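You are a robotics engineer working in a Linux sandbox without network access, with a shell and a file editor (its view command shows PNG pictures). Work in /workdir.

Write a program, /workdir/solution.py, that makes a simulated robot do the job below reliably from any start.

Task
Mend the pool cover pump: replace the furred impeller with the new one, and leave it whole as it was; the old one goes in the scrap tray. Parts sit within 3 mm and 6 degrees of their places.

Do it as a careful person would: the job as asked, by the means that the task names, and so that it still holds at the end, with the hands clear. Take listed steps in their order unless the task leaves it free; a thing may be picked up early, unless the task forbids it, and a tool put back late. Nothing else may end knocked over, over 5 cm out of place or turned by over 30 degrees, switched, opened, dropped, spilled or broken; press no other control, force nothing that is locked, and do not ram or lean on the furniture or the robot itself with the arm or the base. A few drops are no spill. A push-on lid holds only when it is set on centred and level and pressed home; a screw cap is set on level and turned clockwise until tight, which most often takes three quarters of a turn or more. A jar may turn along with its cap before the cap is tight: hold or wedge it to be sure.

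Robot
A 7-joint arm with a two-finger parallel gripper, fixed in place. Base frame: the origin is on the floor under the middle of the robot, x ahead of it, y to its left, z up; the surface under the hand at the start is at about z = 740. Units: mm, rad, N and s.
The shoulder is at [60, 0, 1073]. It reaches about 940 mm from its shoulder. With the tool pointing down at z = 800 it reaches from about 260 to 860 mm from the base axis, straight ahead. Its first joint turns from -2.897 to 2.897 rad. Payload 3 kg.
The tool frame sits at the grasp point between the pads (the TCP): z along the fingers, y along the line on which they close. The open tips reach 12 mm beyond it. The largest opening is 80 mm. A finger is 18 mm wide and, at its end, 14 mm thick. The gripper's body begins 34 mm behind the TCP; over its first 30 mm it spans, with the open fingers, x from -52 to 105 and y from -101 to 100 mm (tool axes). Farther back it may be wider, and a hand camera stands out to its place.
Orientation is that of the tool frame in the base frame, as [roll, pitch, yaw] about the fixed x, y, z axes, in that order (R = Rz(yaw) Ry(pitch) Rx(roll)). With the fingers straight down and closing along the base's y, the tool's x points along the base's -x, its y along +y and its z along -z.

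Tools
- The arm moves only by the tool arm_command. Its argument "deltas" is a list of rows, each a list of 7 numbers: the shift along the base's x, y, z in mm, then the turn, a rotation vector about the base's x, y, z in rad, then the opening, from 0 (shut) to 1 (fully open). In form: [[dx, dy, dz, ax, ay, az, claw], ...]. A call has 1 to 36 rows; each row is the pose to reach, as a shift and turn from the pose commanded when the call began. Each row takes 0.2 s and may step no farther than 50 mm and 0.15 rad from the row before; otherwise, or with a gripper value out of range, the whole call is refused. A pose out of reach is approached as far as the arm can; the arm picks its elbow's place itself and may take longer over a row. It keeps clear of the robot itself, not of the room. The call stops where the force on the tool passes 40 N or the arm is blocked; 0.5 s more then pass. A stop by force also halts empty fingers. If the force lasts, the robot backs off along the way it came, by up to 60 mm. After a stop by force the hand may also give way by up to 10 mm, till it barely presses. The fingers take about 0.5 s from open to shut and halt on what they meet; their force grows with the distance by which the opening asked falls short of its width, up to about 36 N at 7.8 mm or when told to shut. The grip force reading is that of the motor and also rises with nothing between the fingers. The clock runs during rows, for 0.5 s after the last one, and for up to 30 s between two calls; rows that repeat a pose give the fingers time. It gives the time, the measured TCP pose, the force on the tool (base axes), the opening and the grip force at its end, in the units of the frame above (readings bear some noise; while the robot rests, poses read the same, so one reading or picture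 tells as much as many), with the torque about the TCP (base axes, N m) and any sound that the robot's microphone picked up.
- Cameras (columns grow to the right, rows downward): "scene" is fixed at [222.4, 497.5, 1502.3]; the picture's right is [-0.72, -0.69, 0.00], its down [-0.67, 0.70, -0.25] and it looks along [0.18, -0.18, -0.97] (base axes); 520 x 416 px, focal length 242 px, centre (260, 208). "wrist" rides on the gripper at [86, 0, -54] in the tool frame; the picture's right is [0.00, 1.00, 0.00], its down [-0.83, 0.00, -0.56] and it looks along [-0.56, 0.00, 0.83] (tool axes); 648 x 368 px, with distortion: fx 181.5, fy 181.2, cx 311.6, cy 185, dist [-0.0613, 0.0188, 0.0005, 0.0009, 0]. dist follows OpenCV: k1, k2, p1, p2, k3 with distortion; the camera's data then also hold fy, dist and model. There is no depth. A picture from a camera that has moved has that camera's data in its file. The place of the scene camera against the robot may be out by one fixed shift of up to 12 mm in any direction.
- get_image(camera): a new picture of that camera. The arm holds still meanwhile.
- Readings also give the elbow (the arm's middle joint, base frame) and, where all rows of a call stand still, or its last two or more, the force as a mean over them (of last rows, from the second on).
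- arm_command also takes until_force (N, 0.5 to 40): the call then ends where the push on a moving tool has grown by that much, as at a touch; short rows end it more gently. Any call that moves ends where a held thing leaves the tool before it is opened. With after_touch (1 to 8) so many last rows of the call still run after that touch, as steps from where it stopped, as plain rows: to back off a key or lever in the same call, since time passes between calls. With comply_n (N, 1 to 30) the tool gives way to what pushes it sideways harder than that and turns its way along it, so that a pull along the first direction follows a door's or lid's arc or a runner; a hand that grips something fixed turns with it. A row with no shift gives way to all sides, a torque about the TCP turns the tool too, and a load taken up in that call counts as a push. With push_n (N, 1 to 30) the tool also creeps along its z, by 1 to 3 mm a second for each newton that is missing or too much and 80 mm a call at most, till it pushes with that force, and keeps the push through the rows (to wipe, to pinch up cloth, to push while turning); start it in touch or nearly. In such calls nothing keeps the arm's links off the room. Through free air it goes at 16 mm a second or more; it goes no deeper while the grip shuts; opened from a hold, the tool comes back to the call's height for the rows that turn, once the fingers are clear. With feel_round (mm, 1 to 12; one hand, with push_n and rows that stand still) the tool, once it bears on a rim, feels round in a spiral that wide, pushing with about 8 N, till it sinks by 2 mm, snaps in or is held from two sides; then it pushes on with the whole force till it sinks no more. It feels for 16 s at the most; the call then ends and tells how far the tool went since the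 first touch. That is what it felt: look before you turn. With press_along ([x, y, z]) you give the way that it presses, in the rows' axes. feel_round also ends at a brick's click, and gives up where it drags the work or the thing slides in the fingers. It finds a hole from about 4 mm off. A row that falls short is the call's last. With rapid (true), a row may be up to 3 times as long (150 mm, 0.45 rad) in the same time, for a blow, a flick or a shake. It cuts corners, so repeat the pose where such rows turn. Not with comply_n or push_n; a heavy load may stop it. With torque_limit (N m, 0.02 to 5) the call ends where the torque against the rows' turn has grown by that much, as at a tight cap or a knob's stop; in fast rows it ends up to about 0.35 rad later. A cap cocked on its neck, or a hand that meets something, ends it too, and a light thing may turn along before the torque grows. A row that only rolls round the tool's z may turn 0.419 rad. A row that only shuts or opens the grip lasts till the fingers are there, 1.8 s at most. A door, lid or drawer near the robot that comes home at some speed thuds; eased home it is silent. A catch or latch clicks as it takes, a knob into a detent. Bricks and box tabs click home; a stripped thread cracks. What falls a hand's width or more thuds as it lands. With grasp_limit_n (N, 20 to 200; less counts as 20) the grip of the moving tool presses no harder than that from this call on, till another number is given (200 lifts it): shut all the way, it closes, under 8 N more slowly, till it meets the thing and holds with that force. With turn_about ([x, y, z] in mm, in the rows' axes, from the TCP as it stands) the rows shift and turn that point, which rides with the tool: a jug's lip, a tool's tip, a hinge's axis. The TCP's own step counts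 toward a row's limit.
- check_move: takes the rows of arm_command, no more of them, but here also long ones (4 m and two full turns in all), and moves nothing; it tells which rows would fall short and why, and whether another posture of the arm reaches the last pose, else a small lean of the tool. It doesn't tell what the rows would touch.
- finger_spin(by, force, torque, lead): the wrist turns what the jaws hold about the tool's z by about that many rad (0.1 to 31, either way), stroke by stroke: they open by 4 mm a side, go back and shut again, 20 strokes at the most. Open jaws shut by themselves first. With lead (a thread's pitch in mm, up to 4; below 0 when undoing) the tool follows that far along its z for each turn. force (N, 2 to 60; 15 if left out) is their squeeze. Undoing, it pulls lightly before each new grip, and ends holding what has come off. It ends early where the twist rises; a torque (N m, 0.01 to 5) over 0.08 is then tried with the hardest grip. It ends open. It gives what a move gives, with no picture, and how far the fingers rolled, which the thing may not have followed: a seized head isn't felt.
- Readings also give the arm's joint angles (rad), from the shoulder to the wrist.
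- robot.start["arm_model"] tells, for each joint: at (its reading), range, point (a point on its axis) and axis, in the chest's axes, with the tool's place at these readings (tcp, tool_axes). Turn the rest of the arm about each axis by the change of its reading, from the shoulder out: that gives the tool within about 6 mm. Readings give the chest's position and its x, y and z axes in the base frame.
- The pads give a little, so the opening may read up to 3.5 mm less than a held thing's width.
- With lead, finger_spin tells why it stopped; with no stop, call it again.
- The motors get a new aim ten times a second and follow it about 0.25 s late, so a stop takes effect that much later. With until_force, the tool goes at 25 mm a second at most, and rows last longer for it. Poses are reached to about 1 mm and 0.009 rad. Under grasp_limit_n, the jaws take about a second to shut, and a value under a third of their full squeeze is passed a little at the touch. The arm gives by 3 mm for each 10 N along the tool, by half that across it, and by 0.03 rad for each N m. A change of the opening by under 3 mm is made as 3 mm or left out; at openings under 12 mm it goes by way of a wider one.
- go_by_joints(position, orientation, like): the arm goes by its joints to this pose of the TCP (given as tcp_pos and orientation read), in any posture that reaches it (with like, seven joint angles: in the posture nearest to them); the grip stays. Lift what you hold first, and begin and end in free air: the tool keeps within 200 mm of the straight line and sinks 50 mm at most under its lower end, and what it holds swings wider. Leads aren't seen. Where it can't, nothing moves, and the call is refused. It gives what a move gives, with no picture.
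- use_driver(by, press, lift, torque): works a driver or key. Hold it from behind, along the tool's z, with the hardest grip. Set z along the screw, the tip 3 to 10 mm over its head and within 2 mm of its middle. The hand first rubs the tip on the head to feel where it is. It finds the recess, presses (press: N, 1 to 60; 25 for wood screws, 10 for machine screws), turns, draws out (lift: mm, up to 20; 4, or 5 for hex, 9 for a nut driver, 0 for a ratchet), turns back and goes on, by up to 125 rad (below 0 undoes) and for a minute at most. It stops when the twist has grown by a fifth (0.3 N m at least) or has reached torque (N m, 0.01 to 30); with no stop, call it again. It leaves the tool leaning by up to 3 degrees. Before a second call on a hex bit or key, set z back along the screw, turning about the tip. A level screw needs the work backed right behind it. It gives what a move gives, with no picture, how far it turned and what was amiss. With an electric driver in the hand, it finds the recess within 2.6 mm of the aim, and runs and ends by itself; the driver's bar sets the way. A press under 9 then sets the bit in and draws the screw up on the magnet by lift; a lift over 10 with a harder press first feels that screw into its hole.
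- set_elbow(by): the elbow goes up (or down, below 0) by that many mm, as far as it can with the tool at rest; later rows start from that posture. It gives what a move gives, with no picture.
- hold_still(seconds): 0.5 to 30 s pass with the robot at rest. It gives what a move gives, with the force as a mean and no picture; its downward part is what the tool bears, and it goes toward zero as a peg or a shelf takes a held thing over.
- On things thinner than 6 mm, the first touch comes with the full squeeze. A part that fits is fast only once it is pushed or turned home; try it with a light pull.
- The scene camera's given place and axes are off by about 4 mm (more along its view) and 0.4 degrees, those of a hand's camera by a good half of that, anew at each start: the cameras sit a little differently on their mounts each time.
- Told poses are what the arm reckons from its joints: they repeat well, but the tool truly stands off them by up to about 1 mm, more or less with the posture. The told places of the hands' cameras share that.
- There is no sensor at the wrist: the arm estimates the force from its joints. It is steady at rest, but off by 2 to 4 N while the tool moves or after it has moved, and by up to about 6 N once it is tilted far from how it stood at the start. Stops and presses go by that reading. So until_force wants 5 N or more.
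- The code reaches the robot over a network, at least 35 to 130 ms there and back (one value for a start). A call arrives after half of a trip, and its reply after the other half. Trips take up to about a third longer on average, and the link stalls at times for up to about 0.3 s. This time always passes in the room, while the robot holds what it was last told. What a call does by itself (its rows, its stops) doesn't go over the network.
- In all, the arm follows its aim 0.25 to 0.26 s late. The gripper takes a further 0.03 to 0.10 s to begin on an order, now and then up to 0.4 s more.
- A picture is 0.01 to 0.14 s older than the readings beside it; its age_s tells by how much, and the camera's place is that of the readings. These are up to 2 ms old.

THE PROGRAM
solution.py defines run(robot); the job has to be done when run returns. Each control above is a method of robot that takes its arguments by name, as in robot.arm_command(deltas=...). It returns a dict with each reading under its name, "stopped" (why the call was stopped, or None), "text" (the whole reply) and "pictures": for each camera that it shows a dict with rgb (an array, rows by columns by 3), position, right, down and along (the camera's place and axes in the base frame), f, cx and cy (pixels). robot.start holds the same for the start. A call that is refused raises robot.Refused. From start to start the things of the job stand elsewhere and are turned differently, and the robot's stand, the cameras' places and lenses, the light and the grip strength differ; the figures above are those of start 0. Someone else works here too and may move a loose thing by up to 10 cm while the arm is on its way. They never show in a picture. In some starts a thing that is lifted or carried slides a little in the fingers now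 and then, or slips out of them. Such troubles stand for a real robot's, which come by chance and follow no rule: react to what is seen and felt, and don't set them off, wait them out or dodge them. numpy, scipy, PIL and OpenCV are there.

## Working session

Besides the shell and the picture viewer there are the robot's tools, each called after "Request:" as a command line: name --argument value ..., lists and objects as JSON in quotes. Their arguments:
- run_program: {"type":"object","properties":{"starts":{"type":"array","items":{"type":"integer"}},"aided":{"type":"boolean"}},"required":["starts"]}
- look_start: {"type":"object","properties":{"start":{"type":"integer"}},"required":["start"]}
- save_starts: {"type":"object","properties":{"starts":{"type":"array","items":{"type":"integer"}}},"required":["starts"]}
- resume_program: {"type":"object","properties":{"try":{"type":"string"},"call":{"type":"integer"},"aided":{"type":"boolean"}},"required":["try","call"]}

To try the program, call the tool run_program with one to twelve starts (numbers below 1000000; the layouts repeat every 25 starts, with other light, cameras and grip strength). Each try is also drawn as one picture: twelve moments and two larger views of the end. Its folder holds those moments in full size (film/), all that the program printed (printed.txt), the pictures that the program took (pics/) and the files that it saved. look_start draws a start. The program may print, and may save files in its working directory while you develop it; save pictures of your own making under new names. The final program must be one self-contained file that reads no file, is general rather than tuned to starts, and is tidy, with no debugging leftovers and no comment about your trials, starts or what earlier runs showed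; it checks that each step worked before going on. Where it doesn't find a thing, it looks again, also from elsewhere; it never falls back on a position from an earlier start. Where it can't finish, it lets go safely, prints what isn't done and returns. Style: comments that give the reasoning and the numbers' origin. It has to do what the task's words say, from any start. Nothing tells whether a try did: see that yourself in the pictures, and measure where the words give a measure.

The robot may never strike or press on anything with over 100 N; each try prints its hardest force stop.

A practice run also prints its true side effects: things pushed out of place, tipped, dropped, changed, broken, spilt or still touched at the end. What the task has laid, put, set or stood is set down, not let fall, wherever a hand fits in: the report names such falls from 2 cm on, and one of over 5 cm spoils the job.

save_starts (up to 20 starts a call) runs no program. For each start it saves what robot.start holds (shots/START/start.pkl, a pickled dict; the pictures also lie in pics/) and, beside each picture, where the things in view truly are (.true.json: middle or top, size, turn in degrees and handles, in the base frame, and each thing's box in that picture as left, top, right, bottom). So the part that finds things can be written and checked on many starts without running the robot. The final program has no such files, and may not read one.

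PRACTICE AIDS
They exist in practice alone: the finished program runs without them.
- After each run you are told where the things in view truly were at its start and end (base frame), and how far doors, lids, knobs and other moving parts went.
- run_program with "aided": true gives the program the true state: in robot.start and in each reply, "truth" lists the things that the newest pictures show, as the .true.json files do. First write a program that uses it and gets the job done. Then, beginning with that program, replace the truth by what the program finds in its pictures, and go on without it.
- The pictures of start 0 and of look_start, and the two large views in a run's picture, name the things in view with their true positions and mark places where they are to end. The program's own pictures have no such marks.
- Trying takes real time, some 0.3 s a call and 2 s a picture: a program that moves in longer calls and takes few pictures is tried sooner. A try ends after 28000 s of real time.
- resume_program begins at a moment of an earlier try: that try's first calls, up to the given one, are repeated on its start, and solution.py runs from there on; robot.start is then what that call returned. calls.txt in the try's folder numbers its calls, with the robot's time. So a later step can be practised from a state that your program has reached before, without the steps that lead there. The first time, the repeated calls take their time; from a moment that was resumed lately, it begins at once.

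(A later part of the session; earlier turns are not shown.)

```bash
cd /workdir; cat src/b_view.py src/c_fit.py
```

```text
# ------------------------------------------------------------------ pictures
# Mean and spread of (brightness, blueness, greenness) of each material, relative to the table's wood.
TONES = {
    TABLE: ((0.90, 0.00, 0.000), (0.17, 0.030, 0.010)),
    BLACK: ((0.14, 0.12, -0.020), (0.10, 0.200, 0.040)),
    BLUE: ((0.44, 1.04, -0.060), (0.14, 0.190, 0.030)),
    CYAN: ((0.45, 1.12, 0.045), (0.13, 0.130, 0.030)),
    RED: ((0.48, -1.03, -0.460), (0.18, 0.190, 0.080)),
    ORANGE: ((0.64, -0.46, 0.020), (0.25, 0.130, 0.025)),
    BROWN: ((0.21, -0.56, 0.100), (0.13, 0.110, 0.040)),
    RUST: ((0.13, -0.45, -0.130), (0.07, 0.180, 0.070)),
    WHITE: ((0.85, 0.08, -0.004), (0.32, 0.030, 0.010)),
    GREY: ((0.54, 0.18, -0.024), (0.17, 0.065, 0.015)),
}


class View:
    """One picture of the hand camera. mount is the camera's correction (shift, turn), shared by all views."""

    def __init__(self, picture, hand, mount):
        self.rgb = picture['rgb'].astype(np.float32)
        self.told_eye = np.array(picture['position'], float)
        self.told_axes = np.stack([picture[k] for k in ('right', 'down', 'along')], axis=1)
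        self.f = np.array([picture['f'], picture.get('fy', picture['f'])])
        self.centre = np.array([picture['cx'], picture['cy']]) - 0.5  # cx, cy count from the first pixel's corner
        self.dist = np.array(picture.get('dist', np.zeros(5)), float)
        self.hand, self.mount = hand, mount

    @property
    def eye(self):
        return self.told_eye + self.told_axes @ self.mount[:3]

    @property
    def axes(self):
        return self.told_axes @ turn(self.mount[3:])

    def project(self, points):
        q = (points - self.eye) @ self.axes
        # Points beside or behind the camera are put far outside the picture.
        x, y = (np.clip(q[..., k] / np.maximum(q[..., 2], 1e-3), -4, 4) for k in (0, 1))
        k1, k2, p1, p2, k3 = self.dist
        r2 = x * x + y * y
        scale = 1 + r2 * (k1 + r2 * (k2 + r2 * k3))
        bent = np.stack([x * scale + 2 * p1 * x * y + p2 * (r2 + 2 * x * x),
                         y * scale + 2 * p2 * x * y + p1 * (r2 + 2 * y * y)], axis=-1)
        return bent * self.f + self.centre

    def rays(self, pixels):
        bent = ((pixels - self.centre) / self.f).reshape(-1, 1, 2)
        straight = cv2.undistortPointsIter(bent, np.eye(3), self.dist, None, None, (cv2.TERM_CRITERIA_COUNT, 20, 0))
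        return unit(np.c_[straight.reshape(-1, 2), np.ones(len(bent))]) @ self.axes.T

    def inside(self, pixels, margin=3):
        rows, columns = self.rgb.shape[:2]
        return ((pixels > margin) & (pixels < np.array([columns, rows]) - 1 - margin)).all(axis=-1)

    def sample(self, pixels):
        return cv2.remap(self.rgb, pixels.astype(np.float32), None, cv2.INTER_LINEAR, borderMode=cv2.BORDER_REPLICATE)

    def grid(self, step):
        rows, columns = self.rgb.shape[:2]
        return np.stack(np.meshgrid(np.arange(0., columns, step), np.arange(0., rows, step)), axis=-1).reshape(-1, 2)

    @cached_property
    def tones(self):
        """Brightness, blueness and greenness of each pixel, all relative to the table's colour."""
        rays = self.rays(self.grid(8))
        below = self.rgb[::8, ::8].reshape(-1, 3)[(rays[:, 2] < -0.3) & (cast([self.hand], self.eye, rays)[1] != MASK)]
        light = below.mean(axis=1) + 1
        tint = below / light[:, None]
        # The table fills most of the picture, so its tint is the commonest one: close in on it.
        usual = np.median(tint, axis=0)
        for width in (0.1, 0.05):
            alike = np.abs(tint - usual).max(axis=1) <= max(width, np.abs(tint - usual).max(axis=1).min())
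            usual = np.median(tint[alike], axis=0)
        red, green, blue = cv2.split(cv2.GaussianBlur(self.rgb, (0, 0), 0.6) / (usual * np.percentile(light[alike], 60)).astype(np.float32))
        level = (red + green + blue) / 3
        return np.stack([level, (blue - red) / (level + 0.2), (green - (red + blue) / 2) / (level + 0.2)], axis=-1)

    @cached_property
    def fits(self):
        """For each material and pixel, how well the colour suits it: 1 at its mean, near 0 far from it."""
        return np.stack([(1 + (((self.tones - np.float32(mean)) / np.float32(spread)) ** 2).sum(axis=-1) / 6) ** -4
                         for mean, spread in TONES.values()])

    def rather(self, colour, other, pixels):
        """From -1 to 1: do these pixels show colour rather than other?"""
        rows, columns = self.rgb.shape[:2]
        u = np.clip(np.rint(pixels[..., 0]).astype(int), 0, columns - 1)
        v = np.clip(np.rint(pixels[..., 1]).astype(int), 0, rows - 1)
        one, two = self.fits[colour, v, u], self.fits[other, v, u]
        return (one - two) / (one + two + 0.004)


def find_edges(view, thing, scene, span):
    """Seek the thing's colour borders in the picture, up to span pixels to either side of where they should be.

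    Gives, for each point on them: its place, the direction across the border (scaled to pixels per mm), how many
    pixels that way the border was found, and how clearly (0 to 1).
    """
    eye, pieces = view.eye, []
    for solid, centre, axes in thing.solids():
        local, along = outline(solid, (eye - centre) @ axes, 2.5 * norm(centre - eye) / view.f[0])
        pieces.append((centre + local @ axes.T, along @ axes.T, np.full(len(local), id(solid))))
    points, tangents, owners = (np.concatenate(column) for column in zip(*pieces))
    distance, pixels = norm(points - eye, axis=1), view.project(points)

    # A border counts if its solid shows on just one side of it, with another colour on the other side.
    across = unit(np.cross(tangents, points - eye))
    nudge = across * (1.3 * distance / view.f[0])[:, None]
    (depth_a, colour_a, owner_a), (depth_b, colour_b, owner_b) = (
        cast([thing, *scene, view.hand], eye, unit(points + s * nudge - eye)) for s in (-1, 1))
    mine = owner_a == owners
    own, other = np.where(mine, colour_a, colour_b), np.where(mine, colour_b, colour_a)
    across = np.where(mine[:, None], across, -across)
    keep = ((mine != (owner_b == owners)) & (own != other) & view.inside(pixels, span + 2)
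            & (np.minimum(depth_a, depth_b) > distance - 14))
    # Against the leaflet a border is as good as against the table, but not against the fingers.
    keep &= ~np.isin(np.where(mine, owner_b, owner_a), [id(solid) for solid in view.hand.shape.solids])
    other = np.where(other == MASK, TABLE, other)
    points, tangents, across, own, other, pixels = (a[keep] for a in (points, tangents, across, own, other, pixels))
    if not len(points):
        return points, across, np.zeros(0), np.zeros(0)

    lengthwise = unit(view.project(points + 0.1 * tangents) - pixels)
    outward = (view.project(points + 0.1 * across) - pixels) / 0.1
    outward -= lengthwise * (outward * lengthwise).sum(axis=1, keepdims=True)
    offsets = np.arange(-span - 2, span + 2.1, 0.5)
    line = pixels[:, None] + unit(outward)[:, None] * offsets[:, None]
    profile = sum(view.sample(line + k * lengthwise[:, None]) for k in (-1, 0, 1)) / 3
    slope = norm(profile[:, 6:-2] - profile[:, 2:-6], axis=-1)
    suits, offsets = view.rather(own[:, None], other[:, None], line), offsets[4:-4]
    # Of the slope's peaks, take the one that is steep, near, and has the right colours 2 pixels to either side.
    score = slope * (1.25 + suits[:, :-8]) * (1.25 - suits[:, 8:]) * np.exp(-(offsets / (1.2 * span)) ** 2)
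    score *= np.pad((slope[:, 1:-1] >= slope[:, :-2]) & (slope[:, 1:-1] > slope[:, 2:]), ((0, 0), (1, 1)))
    rows, best = np.arange(len(points)), np.maximum(np.argmax(score, axis=1), 1)
    before, top, after = (slope[rows, best + k] for k in (-1, 0, 1))
    found = offsets[best] + np.clip(0.25 * (before - after) / np.minimum(before - 2 * top + after, -1e-6), -0.5, 0.5)
    return points, across * norm(outward, axis=1)[:, None], found, score[rows, best] / (score[rows, best] + 50)


def fit(thing, scene, views, spread, spans=(6, 4, 3, 2), calibrate=False):
    """Move the thing till its outline lies on the pictures' edges; gives the share of the outline that was found.

    spread tells how far its pose may be off: mm along, then degrees about x, y and z. With calibrate, the camera's
    mount (off by some 2.5 mm and 0.25 degrees, says the robot's data) is fitted along with it.
    """
    size, mount = 12 if calibrate else 6, views[0].mount
    stiffness = np.r_[spread[:3], np.radians(spread[3:]), [2.5] * 3, [rad(0.25)] * 3][:size] ** -2.0
    total, support = np.r_[np.zeros(6), mount], 0.0
    for span in spans:
        pivot, pieces = thing.middle, []
        for view in views:
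            points, across, found, clear = find_edges(view, thing, scene, span)
            pieces.append((np.hstack([across, np.cross(points - pivot, across), -across @ view.axes,
                                      -np.cross(points - view.eye, across) @ view.axes])[:, :size], found, clear))
        rows, found, clear = (np.concatenate(column) for column in zip(*pieces))
        if len(found) < 12:
            return 0.0
        step = np.zeros(size)
        for tolerance in np.geomspace(span / 2, max(0.6, span / 6), 5):  # least squares that weeds out strays
            weight = clear / (1 + ((found - rows @ step) / tolerance) ** 2)
            step = np.linalg.solve(rows.T @ (rows * weight[:, None]) + np.diag(stiffness),
                                   rows.T @ (weight * found) - stiffness * total[:size])
        total[:size] += step
        mount[:] = total[6:]
        thing.p = pivot + step[:3] + turn(step[3:6]) @ (thing.p - pivot)
        thing.R = turn(step[3:6]) @ thing.R
        support = np.mean((np.abs(found - rows @ step) < 1.2) & (clear > 0.3))
    return support


def align_vanes(thing, view):
    """Turn an impeller about its axis till the edges of its six vanes lie where the picture changes most."""
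    level = np.sqrt(view.rgb.mean(axis=2) + 10)  # so that edges in the shade count as well
    change = cv2.GaussianBlur(np.hypot(cv2.Sobel(level, -1, 1, 0), cv2.Sobel(level, -1, 0, 1)), (0, 0), 0.7)
    vane = [(r, 52) for r in range(8, 21, 2)] + [(20.5, z) for z in range(43, 52, 2)] + [(14, 42), (17, 42)]
    local = np.array([r * heading(rad(a)) + z * Z for a in range(0, 360, 60) for r, z in vane])
    angles, scores = np.radians(range(-30, 30, 2)), []
    for angle in angles:
        trial = Thing(thing.name, thing.p, thing.R @ turn(Z, angle))
        points = trial.p + local @ trial.R.T
        seen = cast([trial, view.hand], view.eye, unit(points - view.eye))[0] > norm(points - view.eye, axis=1) - 4
        found = cv2.remap(change, view.project(points)[None].astype(np.float32), None, cv2.INTER_LINEAR)[0]
        scores.append(found @ seen / max(seen.sum(), 1))
    thing.R = thing.R @ turn(Z, angles[np.argmax(np.roll(scores, 1) + 2 * np.array(scores) + np.roll(scores, -1))])
```

```bash
cd /workdir; cat src/d_search.py src/e_arm.py
```

```text
# For each thing: the colours that tell it from afar, and the tilts (degrees) at which its outline lets it rest.
LOOKS = {
    'pump': ((BLUE,), (0,)), 'tray': ((RED,), (0,)), 'holder': ((ORANGE,), (0,)), 'print': ((BLACK,), (0,)),
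    'cage': ((BLACK,), (0, 90, 140, 180)), 'chamber': ((CYAN,), (0, 94, 176)),
    'old impeller': ((BROWN,), (0, 74, 150)), 'new impeller': ((BLACK, WHITE), (0, 74, 150)),
}
PALE = (TABLE, WHITE, GREY)


class Backdrop:
    """What a view would show of the known things alone; only a departure from that speaks for one more."""

    def __init__(self, view, scene):
        self.view = view
        size = view.rgb[::2, ::2].shape[:2]
        depth, colour, _ = cast([*scene, view.hand], view.eye, view.rays(view.grid(2)))
        self.depth, self.colour = depth.reshape(size), colour.reshape(size)

    def evidence(self, points, colour):
        """From -1 to 1 for each point: is it there, in that colour? Also whether that would show plainly."""
        pixels = self.view.project(points)
        u = np.clip(np.rint(pixels[..., 0] / 2).astype(int), 0, self.depth.shape[1] - 1)
        v = np.clip(np.rint(pixels[..., 1] / 2).astype(int), 0, self.depth.shape[0] - 1)
        behind = self.colour[v, u]
        seen = (self.view.inside(pixels) & (behind != MASK) & (behind != colour)
                & (norm(points - self.view.eye, axis=-1) < self.depth[v, u] + 4))
        plain = seen & ~(np.isin(colour, PALE) & np.isin(behind, PALE))
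        return self.view.rather(colour, np.where(seen, behind, TABLE), pixels) * seen, plain


def crosswise(points, eye):
    """Two directions at right angles to the line of sight."""
    side = unit(np.cross(points - eye, Z + 0.01 * X))
    return side, unit(np.cross(points - eye, side))


def surface(thing, eye, count):
    """Evenly spread points (from count by count rays) on what faces the eye, their colours, and the area of each."""
    size, (side, up) = thing.shape.radius, crosswise(thing.middle, eye)
    a, b = (g.reshape(-1, 1) for g in np.meshgrid(*[np.linspace(-size, size, count)] * 2))
    rays = unit(thing.middle + a * side + b * up - eye)
    depth, colour, _ = cast([thing], eye, rays)
    hit = np.isfinite(depth)
    return eye + rays[hit] * depth[hit, None], colour[hit], (2 * size / count) ** 2


def merit(thing, backdrops, shifts=np.zeros((1, 3)), count=60):
    """The area that speaks for the thing less that against it, at each shift of its place."""
    total = 0
    for backdrop in backdrops:
        points, colours, area = surface(thing, backdrop.view.eye, count)
        total += backdrop.evidence(points + shifts[:, None], colours)[0].sum(axis=1) * area
    return total


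def agreement(thing, backdrops):
    """From -1 to 1: do the pictures have the thing's colours where those would show plainly?"""
    good = shown = 0.0
    for backdrop in backdrops:
        points, colours, _ = surface(thing, backdrop.view.eye, 60)
        evidence, plain = backdrop.evidence(points, colours)
        good += evidence @ plain / max(len(points), 1)
        shown += plain.sum() / max(len(points), 1)
    return good / max(shown, 0.12)  # a mere glimpse proves little


def likely_places(colour, size, height, backdrops, scene, centre, radius):
    """Up to three places round centre where the views show a lone patch of that colour, size and height."""
    steps = np.arange(-radius, radius + 1, np.clip(size / 2, 5, 12))
    places = centre[:2] + np.stack(np.meshgrid(steps, steps), axis=-1).reshape(-1, 2)
    places = np.c_[places, ground(scene, places) + height]
    score = np.zeros(len(places))
    for backdrop in backdrops:
        side, up = crosswise(places, backdrop.view.eye)
        ring = np.stack([math.cos(a) * side + math.sin(a) * up for a in np.radians(range(0, 360, 60))])
        core = backdrop.evidence(places + 0.55 * size * ring, colour)[0]
        rim = backdrop.evidence(places + 2.2 * size * ring, colour)[0]
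        score += (np.maximum(core + 0.5, -0.3) * (core != 0) - 1.2 * np.maximum(rim, 0)).mean(axis=0)
    found = []
    while len(found) < 3 and score.max() > 0.3:
        found.append(places[np.argmax(score)])
        score[norm((places - found[-1])[:, :2], axis=1) < 25 + size] = 0
    return found


def guesses(like, backdrops, scene, centre, radius):
    """For each way to rest and each likely place, the thing in the turn and shift that suit the views best."""
    shifts = np.array([(a, b, 0) for a in range(-20, 21, 4) for b in range(-20, 21, 4)], float)
    for colour, tilt in itertools.product(*LOOKS[like.name]):
        patch = next(solid for solid in like.shape.solids if solid.colour == colour)
        model = Thing(like.name, np.zeros(3), turn(Y, rad(tilt)), like.shape)
        height = (model.R @ patch.centre)[2] - (model.lowest if tilt else 0)
        turns = range(0, 360, 15) if like.name in FIXTURES or 0 < tilt < 170 else (0,)
        for place in likely_places(colour, patch.half[1], height, backdrops, scene, centre, radius):
            trials = []
            for angle in turns:
                axes = turn(Z, rad(angle)) @ model.R
                thing = Thing(like.name, place - axes @ patch.centre, axes, like.shape)
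                merits = merit(thing, backdrops, shifts, 26)
                thing.p += shifts[np.argmax(merits)]
                trials.append((merits.max(), thing))
            # The second and third best get a chance too, since a pale end hardly shows on the table.
            yield from (thing for value, thing in sorted(trials, key=lambda trial: -trial[0])[:3] if value > 0)


def best_fit(trials, backdrops, scene, spread):
    """Fit each trial pose and give the one that the views bear out best, or None if they bear out none."""
    best, best_value = None, 0
    for thing in trials:
        support = fit(thing, scene, [backdrop.view for backdrop in backdrops], spread)
        value = merit(thing, backdrops)[0] * support ** 3
        # A right pose finds 70 to 95 % of its outline; a chance likeness finds about half.
        if value > best_value and support > 0.62 and agreement(thing, backdrops) > 0.3:
            best, best_value = thing, value
    return best


def spread_of(thing):
    return (8, 8, 0.3, 0.02, 0.02, 12) if thing.name in FIXTURES else (8, 8, 5, 4, 4, 12)


def search(like, views, scene, centre, radius, hints=()):
    """A thing like this within about radius of centre, or near one of the hinted poses; None if none shows."""
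    backdrops = [Backdrop(view, scene) for view in views]
    return best_fit([*hints, *guesses(like, backdrops, scene, centre, radius)], backdrops, scene, spread_of(like))


# ------------------------------------------------------------------ the arm
SHOULDER = np.array([60.0, 0.0, 1073.0])
FULL_OPENING = 80.0


class Mishap(Exception):
    """A step went wrong; look again and have another go."""


class Stuck(Exception):
    """The job can't be finished."""


def outward(p):
    return bearing(p - SHOULDER)


def unwound(az, p):
    """az as the last joint can take it at p: its range is centred 45 degrees left of the outward direction."""
    return outward(p) + rad(45) + wrap(az - outward(p) - rad(45))


class Pose(namedtuple('Pose', 'p az lean')):
    """A tool pose with a level closing line. The camera looks along az, and lean swings the fingers that way."""

    @property
    def R(self):
        return turn(Z, self.az) @ turn(Y, -self.lean) @ np.diag([-1.0, 1.0, -1.0])

    def shifted(self, by):
        return self._replace(p=self.p + by)

    def at_height(self, z):
        return self._replace(p=flat(self.p) + z * Z)

    def towards(self, other, share):
        return Pose(*(a + (b - a) * share for a, b in zip(self, other)))

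    def hand(self, gap):
        return Thing('hand', self.p, self.R, hand_bulk(round(gap)))

    def in_reach(self):
        """By the arm's model the wrist is 207 mm behind the TCP and 88 mm off its axis; 719 mm is full stretch."""
        axis = self.R[:, 2]
        flange = self.p - 207 * axis - SHOULDER
        wrist = flange - 88 * unit(flange - axis * (flange @ axis))
        return 300 < norm(wrist) < 700 and abs(self.az - outward(self.p) - rad(45)) < rad(155)


class Arm:
    def __init__(self, robot):
        self.robot, self.state = robot, robot.start
        self.opening = self.gap

    @property
    def p(self):
        return np.array(self.state['tcp_pos'], float)

    @property
    def R(self):
        return Rotation.from_euler('xyz', self.state['orientation']).as_matrix()

    @property
    def pose(self):
        az = unwound(bearing(self.R[:, 1]) - rad(90), self.p)
        return Pose(self.p, az, math.atan2(self.R[:, 2] @ heading(az), -self.R[2, 2]))

    @property
    def gap(self):
        return float(self.state['finger_gap'])

    @property
    def push(self):
        """How hard the tool presses down; below 0 when it pulls up."""
        return self.state['ft_force'][2]

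    def heard(self, sound):
        return any('heard' in line and sound in line for line in self.state['text'].splitlines())

    def row(self, shift, rotation=(0, 0, 0)):
        return [float(value) for value in (*shift, *rotation, min(self.opening / FULL_OPENING, 1))]

    def rows(self, poses):
        return [self.row(pose.p - self.p, Rotation.from_matrix(pose.R @ self.R.T).as_rotvec()) for pose in poses]

    def send(self, rows, **limits):
        """Run the rows; False if the call was cut short."""
        self.state = self.robot.arm_command(deltas=rows, **limits)
        return not self.state['stopped']

    def line(self, goal, step, **limits):
        """Go straight to goal by step mm a row; False if something stopped the tool."""
        while True:
            start = self.pose
            angle = abs(goal.az - start.az) + abs(goal.lean - start.lean)
            count = math.ceil(max(norm(goal.p - start.p) / step, angle / 0.12, 1))
            now = min(count, 36 if angle < 2.5 else 20)  # a call has 36 rows at most, and less than a half turn
            if not self.send(self.rows(start.towards(goal, (k + 1) / count) for k in range(now)), **limits):
                return False
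            if now == count:
                return True

    def move(self, goal, step=40):
        if not self.line(goal, step) or norm(self.p - goal.p) > 6:
            raise Mishap(f"the arm didn't get there ({self.state['stopped']})")

    def lower(self, z, force=6):
        """Go down to z, the last 14 mm slowly; False if the tool touched something on the way."""
        goal = self.pose.at_height(z)
        if self.p[2] > z + 18 and not self.line(goal.shifted(14 * Z), 4.5, until_force=force):
            return False
        return self.line(goal, 2, until_force=force)

    def nudge(self, up):
        """Shift the commanded height, whatever the arm has given way by."""
        count = math.ceil(abs(up) / 2)
        return self.send([self.row(up * Z * (k + 1) / count) for k in range(count)])

    def open_to(self, opening):
        self.opening = opening
        self.send([self.row((0, 0, 0))] * 3)

    def wait(self, seconds):
        self.state = self.robot.hold_still(seconds=seconds)

    def can_pass(self, poses):
        """Ask the robot whether it can go through these poses, in legs short enough to turn the right way round."""
        path = [a.towards(b, share) for a, b in zip([self.pose, *poses], poses) for share in (1 / 3, 2 / 3, 1)]
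        try:
            return 'fall short' not in self.robot.check_move(deltas=self.rows(path))['text']
        except self.robot.Refused:
            return False
```

```bash
cd /workdir; cat src/f_world.py
```

```text
# ------------------------------------------------------------------ knowing where things are
# Heights over the pump's foot: where each part's foot belongs, and the top of what it has to pass on its way there.
SEAT = {'old impeller': 54.5, 'new impeller': 54.5, 'chamber': 88.0, 'cage': 88.0}
ENTRY = {'old impeller': 95.0, 'new impeller': 95.0, 'chamber': 116.0, 'cage': 148.0}
BENCH = SHOULDER + 620 * heading(rad(50))  # the bench lies ahead and to the left
STANDING = (8, 8, 0.05, 0.01, 0.01, 5)  # the spread for a thing that stands on a known level


class Scene:
    """What is known of the things on the bench, and the moves that keep that up to date."""

    def __init__(self, robot):
        self.robot, self.arm = robot, Arm(robot)
        self.things = {}
        self.held = None  # the part in the hand, in the tool frame
        self.fast = []  # the parts that are part of the pump, from the inside out, in the pump's frame
        self.mount = np.zeros(6)
        self.overview = []
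        picture = robot.start['pictures']['wrist']
        self.eye_on_tool = (np.array(picture['position']) - self.arm.p) @ self.arm.R
        self.axes_on_tool = self.arm.R.T @ np.stack([picture[k] for k in ('right', 'down', 'along')], axis=1)

    def others(self, name=None):
        """All known things but this one, the held part among them."""
        held = [self.carried(self.arm)] if self.held else []
        return [thing for thing in [*self.things.values(), *held] if thing.name != name]

    def carried(self, tool):
        return Thing(self.held.name, tool.p + tool.R @ self.held.p, tool.R @ self.held.R)

    def hold(self, part, tool):
        self.held = Thing(part.name, (part.p - tool.p) @ tool.R, tool.R.T @ part.R)

    def seated(self, name, yaw=0.0):
        pump = self.things['pump']
        return Thing(name, pump.at(SEAT[name]), pump.R @ turn(Z, yaw))

    def on_pump(self, part):
        return norm(flat(part.p - self.things['pump'].p)) < 22 and part.p[2] > TABLE_Z + 45 and part.tilt < rad(30)

    def reshape_pump(self):
        """The pump is seen, and moves, as one with its outermost part; that hides the inner ones."""
        cover = [solid._replace(centre=centre, axes=axes) for part in self.fast[-1:] for solid, centre, axes in part.solids()]
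        self.things['pump'].shape = Shape(*SHAPES['pump'].solids, *cover)

    def look(self):
        picture = self.robot.get_image(camera='wrist')['pictures']['wrist']
        axes = np.stack([picture[k] for k in ('right', 'down', 'along')], axis=1) @ self.axes_on_tool.T
        hand = Thing('hand', picture['position'] - axes @ self.eye_on_tool, axes, hand_in_sight(round(self.arm.gap)))
        return View(picture, hand, self.mount)

    # -------------------------------------------------------------- getting about
    def is_free(self, bodies, margin, above=TABLE_Z):
        return all(body.lowest >= above + margin and all(body.clears(thing, margin) for thing in self.things.values())
                   for body in bodies)

    def travel(self, goal):
        """Up, over and down to goal, crossing as low as is safe: what slips from the hand then falls least far."""
        start = self.arm.pose
        extent = norm(flat(goal.p - start.p)) + 120 * (abs(goal.az - start.az) + abs(goal.lean - start.lean))
        # A longer way passes over the height of any loose part (85 mm), since one may stand where I haven't seen it.
        floor = TABLE_Z + (80 if extent > 60 else 0)
        for height in np.arange(min(start.p[2], goal.p[2]), 1100, 6):
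            up, over = (pose.at_height(max(pose.p[2], height)) for pose in (start, goal))
            way = (up.towards(over, share) for share in np.linspace(0, 1, 2 + int(extent / 20)))
            if all(self.is_free([pose.hand(self.arm.gap), *([self.carried(pose)] if self.held else [])], 9, floor)
                   for pose in way):
                break
        step = 22 if self.held else 40
        if up.p[2] > start.p[2] + 1:
            self.arm.move(up, step)
        self.arm.move(over, step)
        if over.p[2] > goal.p[2] + 1:
            self.arm.move(goal, step)

    def survey(self, stations):
        """Pictures from high up, at (heading in degrees, distance, camera's turn from outward in degrees)."""
        poses = [Pose(flat(SHOULDER) + far * heading(rad(way)) + 1045 * Z, rad(way + spin), 0.0)
                 for way, far, spin in stations]
        if norm(poses[-1].p - self.arm.p) < norm(poses[0].p - self.arm.p):
            poses.reverse()
        views = []
        for pose in poses:
            self.travel(pose)
            views.append(self.look())
        return views

    def close_views(self, place, distance):
        """Two pictures of a place from different sides, with nothing in the way if that can be had."""
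        options = []
        for spin, lean, far in itertools.product(range(-100, 200, 20), (0, 15, 30), (0, 40, 80, 140)):
            pose = Pose(place, outward(place) + rad(spin), rad(lean))
            # Aim a little under the camera's axis: the fingers fill the picture's other half.
            eye = place - (distance + far) * pose.R @ unit(np.array([-0.42, 0, 0.91]))
            pose = pose._replace(p=eye - pose.R @ self.eye_on_tool)
            if pose.p[2] > TABLE_Z + 100 and pose.in_reach():
                hidden = cast(self.others(), eye, unit(place - eye)[None])[0][0] < distance + far - 35
                options.append((400 * hidden + far + lean + abs(abs(spin) - 40) / 2, pose))
        poses = []
        for _, pose in sorted(options, key=lambda option: option[0]):
            if (len(poses) < 2 and all(abs(pose.az - other.az) > rad(55) for other in poses)
                    and self.is_free([pose.hand(FULL_OPENING)], 15, TABLE_Z + 70)):
                poses.append(pose)
        views = []
        for pose in sorted(poses, key=lambda pose: abs(pose.az - self.arm.pose.az)):
            self.travel(pose)
            views.append(self.look())
        return views or [self.look()]

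    # -------------------------------------------------------------- seeing
    def keep(self, thing, views):
        """Note a thing's pose. One that nearly stands is taken to stand: that fixes its distance better."""
        scene = self.others(thing.name)
        level = ground(scene, thing.p[None])[0]
        if thing.name not in FIXTURES and thing.tilt < rad(9):
            if self.on_pump(thing):
                level = self.seated(thing.name).p[2]
            if abs(thing.p[2] - level) < 4:
                thing.p, thing.R = flat(thing.middle) + level * Z, turn(Z, thing.yaw)
                if 'impeller' in thing.name:
                    fit(thing, scene, views, STANDING[:5] + (0.01,), (3, 2))
                    align_vanes(thing, min(views, key=lambda view: norm(view.eye - thing.p)))
                fit(thing, scene, views, STANDING, (3, 2))
        self.things[thing.name] = thing

    def confirm(self, name, views):
        """Fit the thing where it should be, or else seek it within the 10 cm by which someone may have moved it."""
        known, scene = self.things[name], self.others(name)
        thing = best_fit([known.copy()], [Backdrop(view, scene) for view in views], scene, spread_of(known))
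        if thing is None:
            thing = search(known, views, scene, known.middle, 125, self.hints(name))
            if thing is None:
                return False
            if name not in FIXTURES and max(thing.tilt, known.tilt) < rad(9):
                thing.R = thing.R @ turn(Z, known.yaw - thing.yaw)  # a round part doesn't show its turn
        self.keep(thing, views)
        return True

    def hints(self, name):
        """A part that fell over the pump may be on it again, at any depth."""
        if name not in SEAT:
            return []
        seat = self.seated(name)
        return [Thing(name, seat.p + up * Z, seat.R) for up in np.arange(0, ENTRY[name] - SEAT[name] + 8, 8)]

    def find(self, name, near=None, views=()):
        """Look for a thing: in these views, then near that place, then from ever more sides."""
        like = self.things.pop(name, None) or Thing(name, BENCH)
        rounds = [lambda: views, lambda: [] if near is None else self.close_views(flat(near) + (TABLE_Z + 30) * Z, 270),
                  *(partial(self.survey, stations) for stations in SURVEYS)]
        for take in rounds:
            wide = take()
            thing = wide and search(like, wide, self.others(), BENCH, 430, self.hints(name))
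            if thing:
                close = self.close_views(thing.middle, 2 * like.shape.radius + 100)
                thing = search(like, close, self.others(), thing.middle, 50, [thing, *self.hints(name)])
                if thing:
                    return self.keep(thing, close)
        raise Stuck(f"I can't find the {name}")

    def update(self, name, view):
        """Bring a thing's pose up to date from this view; False if the hand had to go looking for it."""
        if self.confirm(name, [view]):
            return True
        if self.held:
            if self.confirm(name, self.close_views(self.things[name].middle, 330)):
                return False
            raise Mishap(f"I can't see the {name}")
        self.find(name, self.things[name].middle)
        return False

    def check_hold(self, view):
        """Measure how the held part sits now: it may have slid down in the fingers, or swung between them."""
        believed, scene = self.carried(view.hand), self.others(self.held.name)
        backdrops, part = [Backdrop(view, scene)], None
        for swings in ((0,), range(-90, 91, 12)) if self.arm.gap > 4 else ():
            trials = []
            for swing, slide in itertools.product(swings, range(0, 21, 5)):
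                R = turn(view.hand.R[:, 1], rad(swing))
                trials.append(Thing(believed.name, view.hand.p + R @ (believed.p - view.hand.p) - slide * Z, R @ believed.R))
            part = part or best_fit(trials, backdrops, scene, (5, 5, 5, 4, 4, 0.01))
        if part is None:
            raise Mishap(f"I can't see the {believed.name} in the hand")
        if part.R[:, 2] @ believed.R[:, 2] > math.cos(rad(5)):  # one picture tells a tilt to a few degrees only
            part = Thing(part.name, believed.p + part.middle - believed.middle, believed.R)
            fit(part, scene, [view], (4, 4, 4, 0.01, 0.01, 0.01), (3, 2, 2))
        self.hold(part, view.hand)

    def take_stock(self):
        """Find everything, and the camera's true place on the hand."""
        self.fast = [Thing(name, SEAT[name] * Z) for name in ('old impeller', 'chamber', 'cage')]
        self.things['pump'] = Thing('pump', BENCH)
        self.reshape_pump()
        like = self.things.pop('pump')
        for stations in SURVEYS:
            self.overview = self.survey(stations)
            pump = search(like, self.overview, [], BENCH, 430)
            if pump:
                break
        else:
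            raise Stuck("I can't find the pump")
        self.things['pump'] = pump

        # With only the last joint turning, an error of the mount makes the pump seem to circle; that tells it.
        over = flat(SHOULDER) + min(norm(flat(pump.p - SHOULDER)), 740) * heading(outward(pump.p)) + 965 * Z
        views = []
        for spin in (-85, 0, 90, 180):
            self.travel(Pose(over, outward(over) + rad(spin), 0.0))
            views.append(self.look())
        quarters = [Thing('pump', pump.p, pump.R @ turn(Z, rad(a)), pump.shape) for a in range(0, 360, 90)]
        pump = search(like, views, [], pump.p, 125, quarters)
        if pump is None or fit(pump, [], views, (8, 8, 0.7, 0.05, 0.05, 5), (5, 3, 2, 2), calibrate=True) < 0.62:
            self.mount[:] = 0
            raise Mishap("the pump wasn't where I saw it")
        self.things['pump'] = pump

        self.overview += views
        mark = search(Thing('print', BENCH), self.overview, self.others(), BENCH + 250 * heading(outward(BENCH)), 400)
        if mark:
            self.things['leaflet'] = Thing('leaflet', mark.p, mark.R)
        for name in ('tray', 'holder', 'new impeller'):
            thing = search(Thing(name, BENCH), self.overview, self.others(), BENCH, 430)
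            if thing:
                self.keep(thing, self.overview)
            elif name != 'holder':  # the holder is only an obstacle
                self.find(name)
        return True


SURVEYS = (((25, 420, 0), (50, 400, 0), (75, 420, 0)),
           ((25, 680, 90), (50, 700, 170), (75, 680, -90)),
           ((0, 400, 20), (50, 330, 0), (100, 400, -20)))
```

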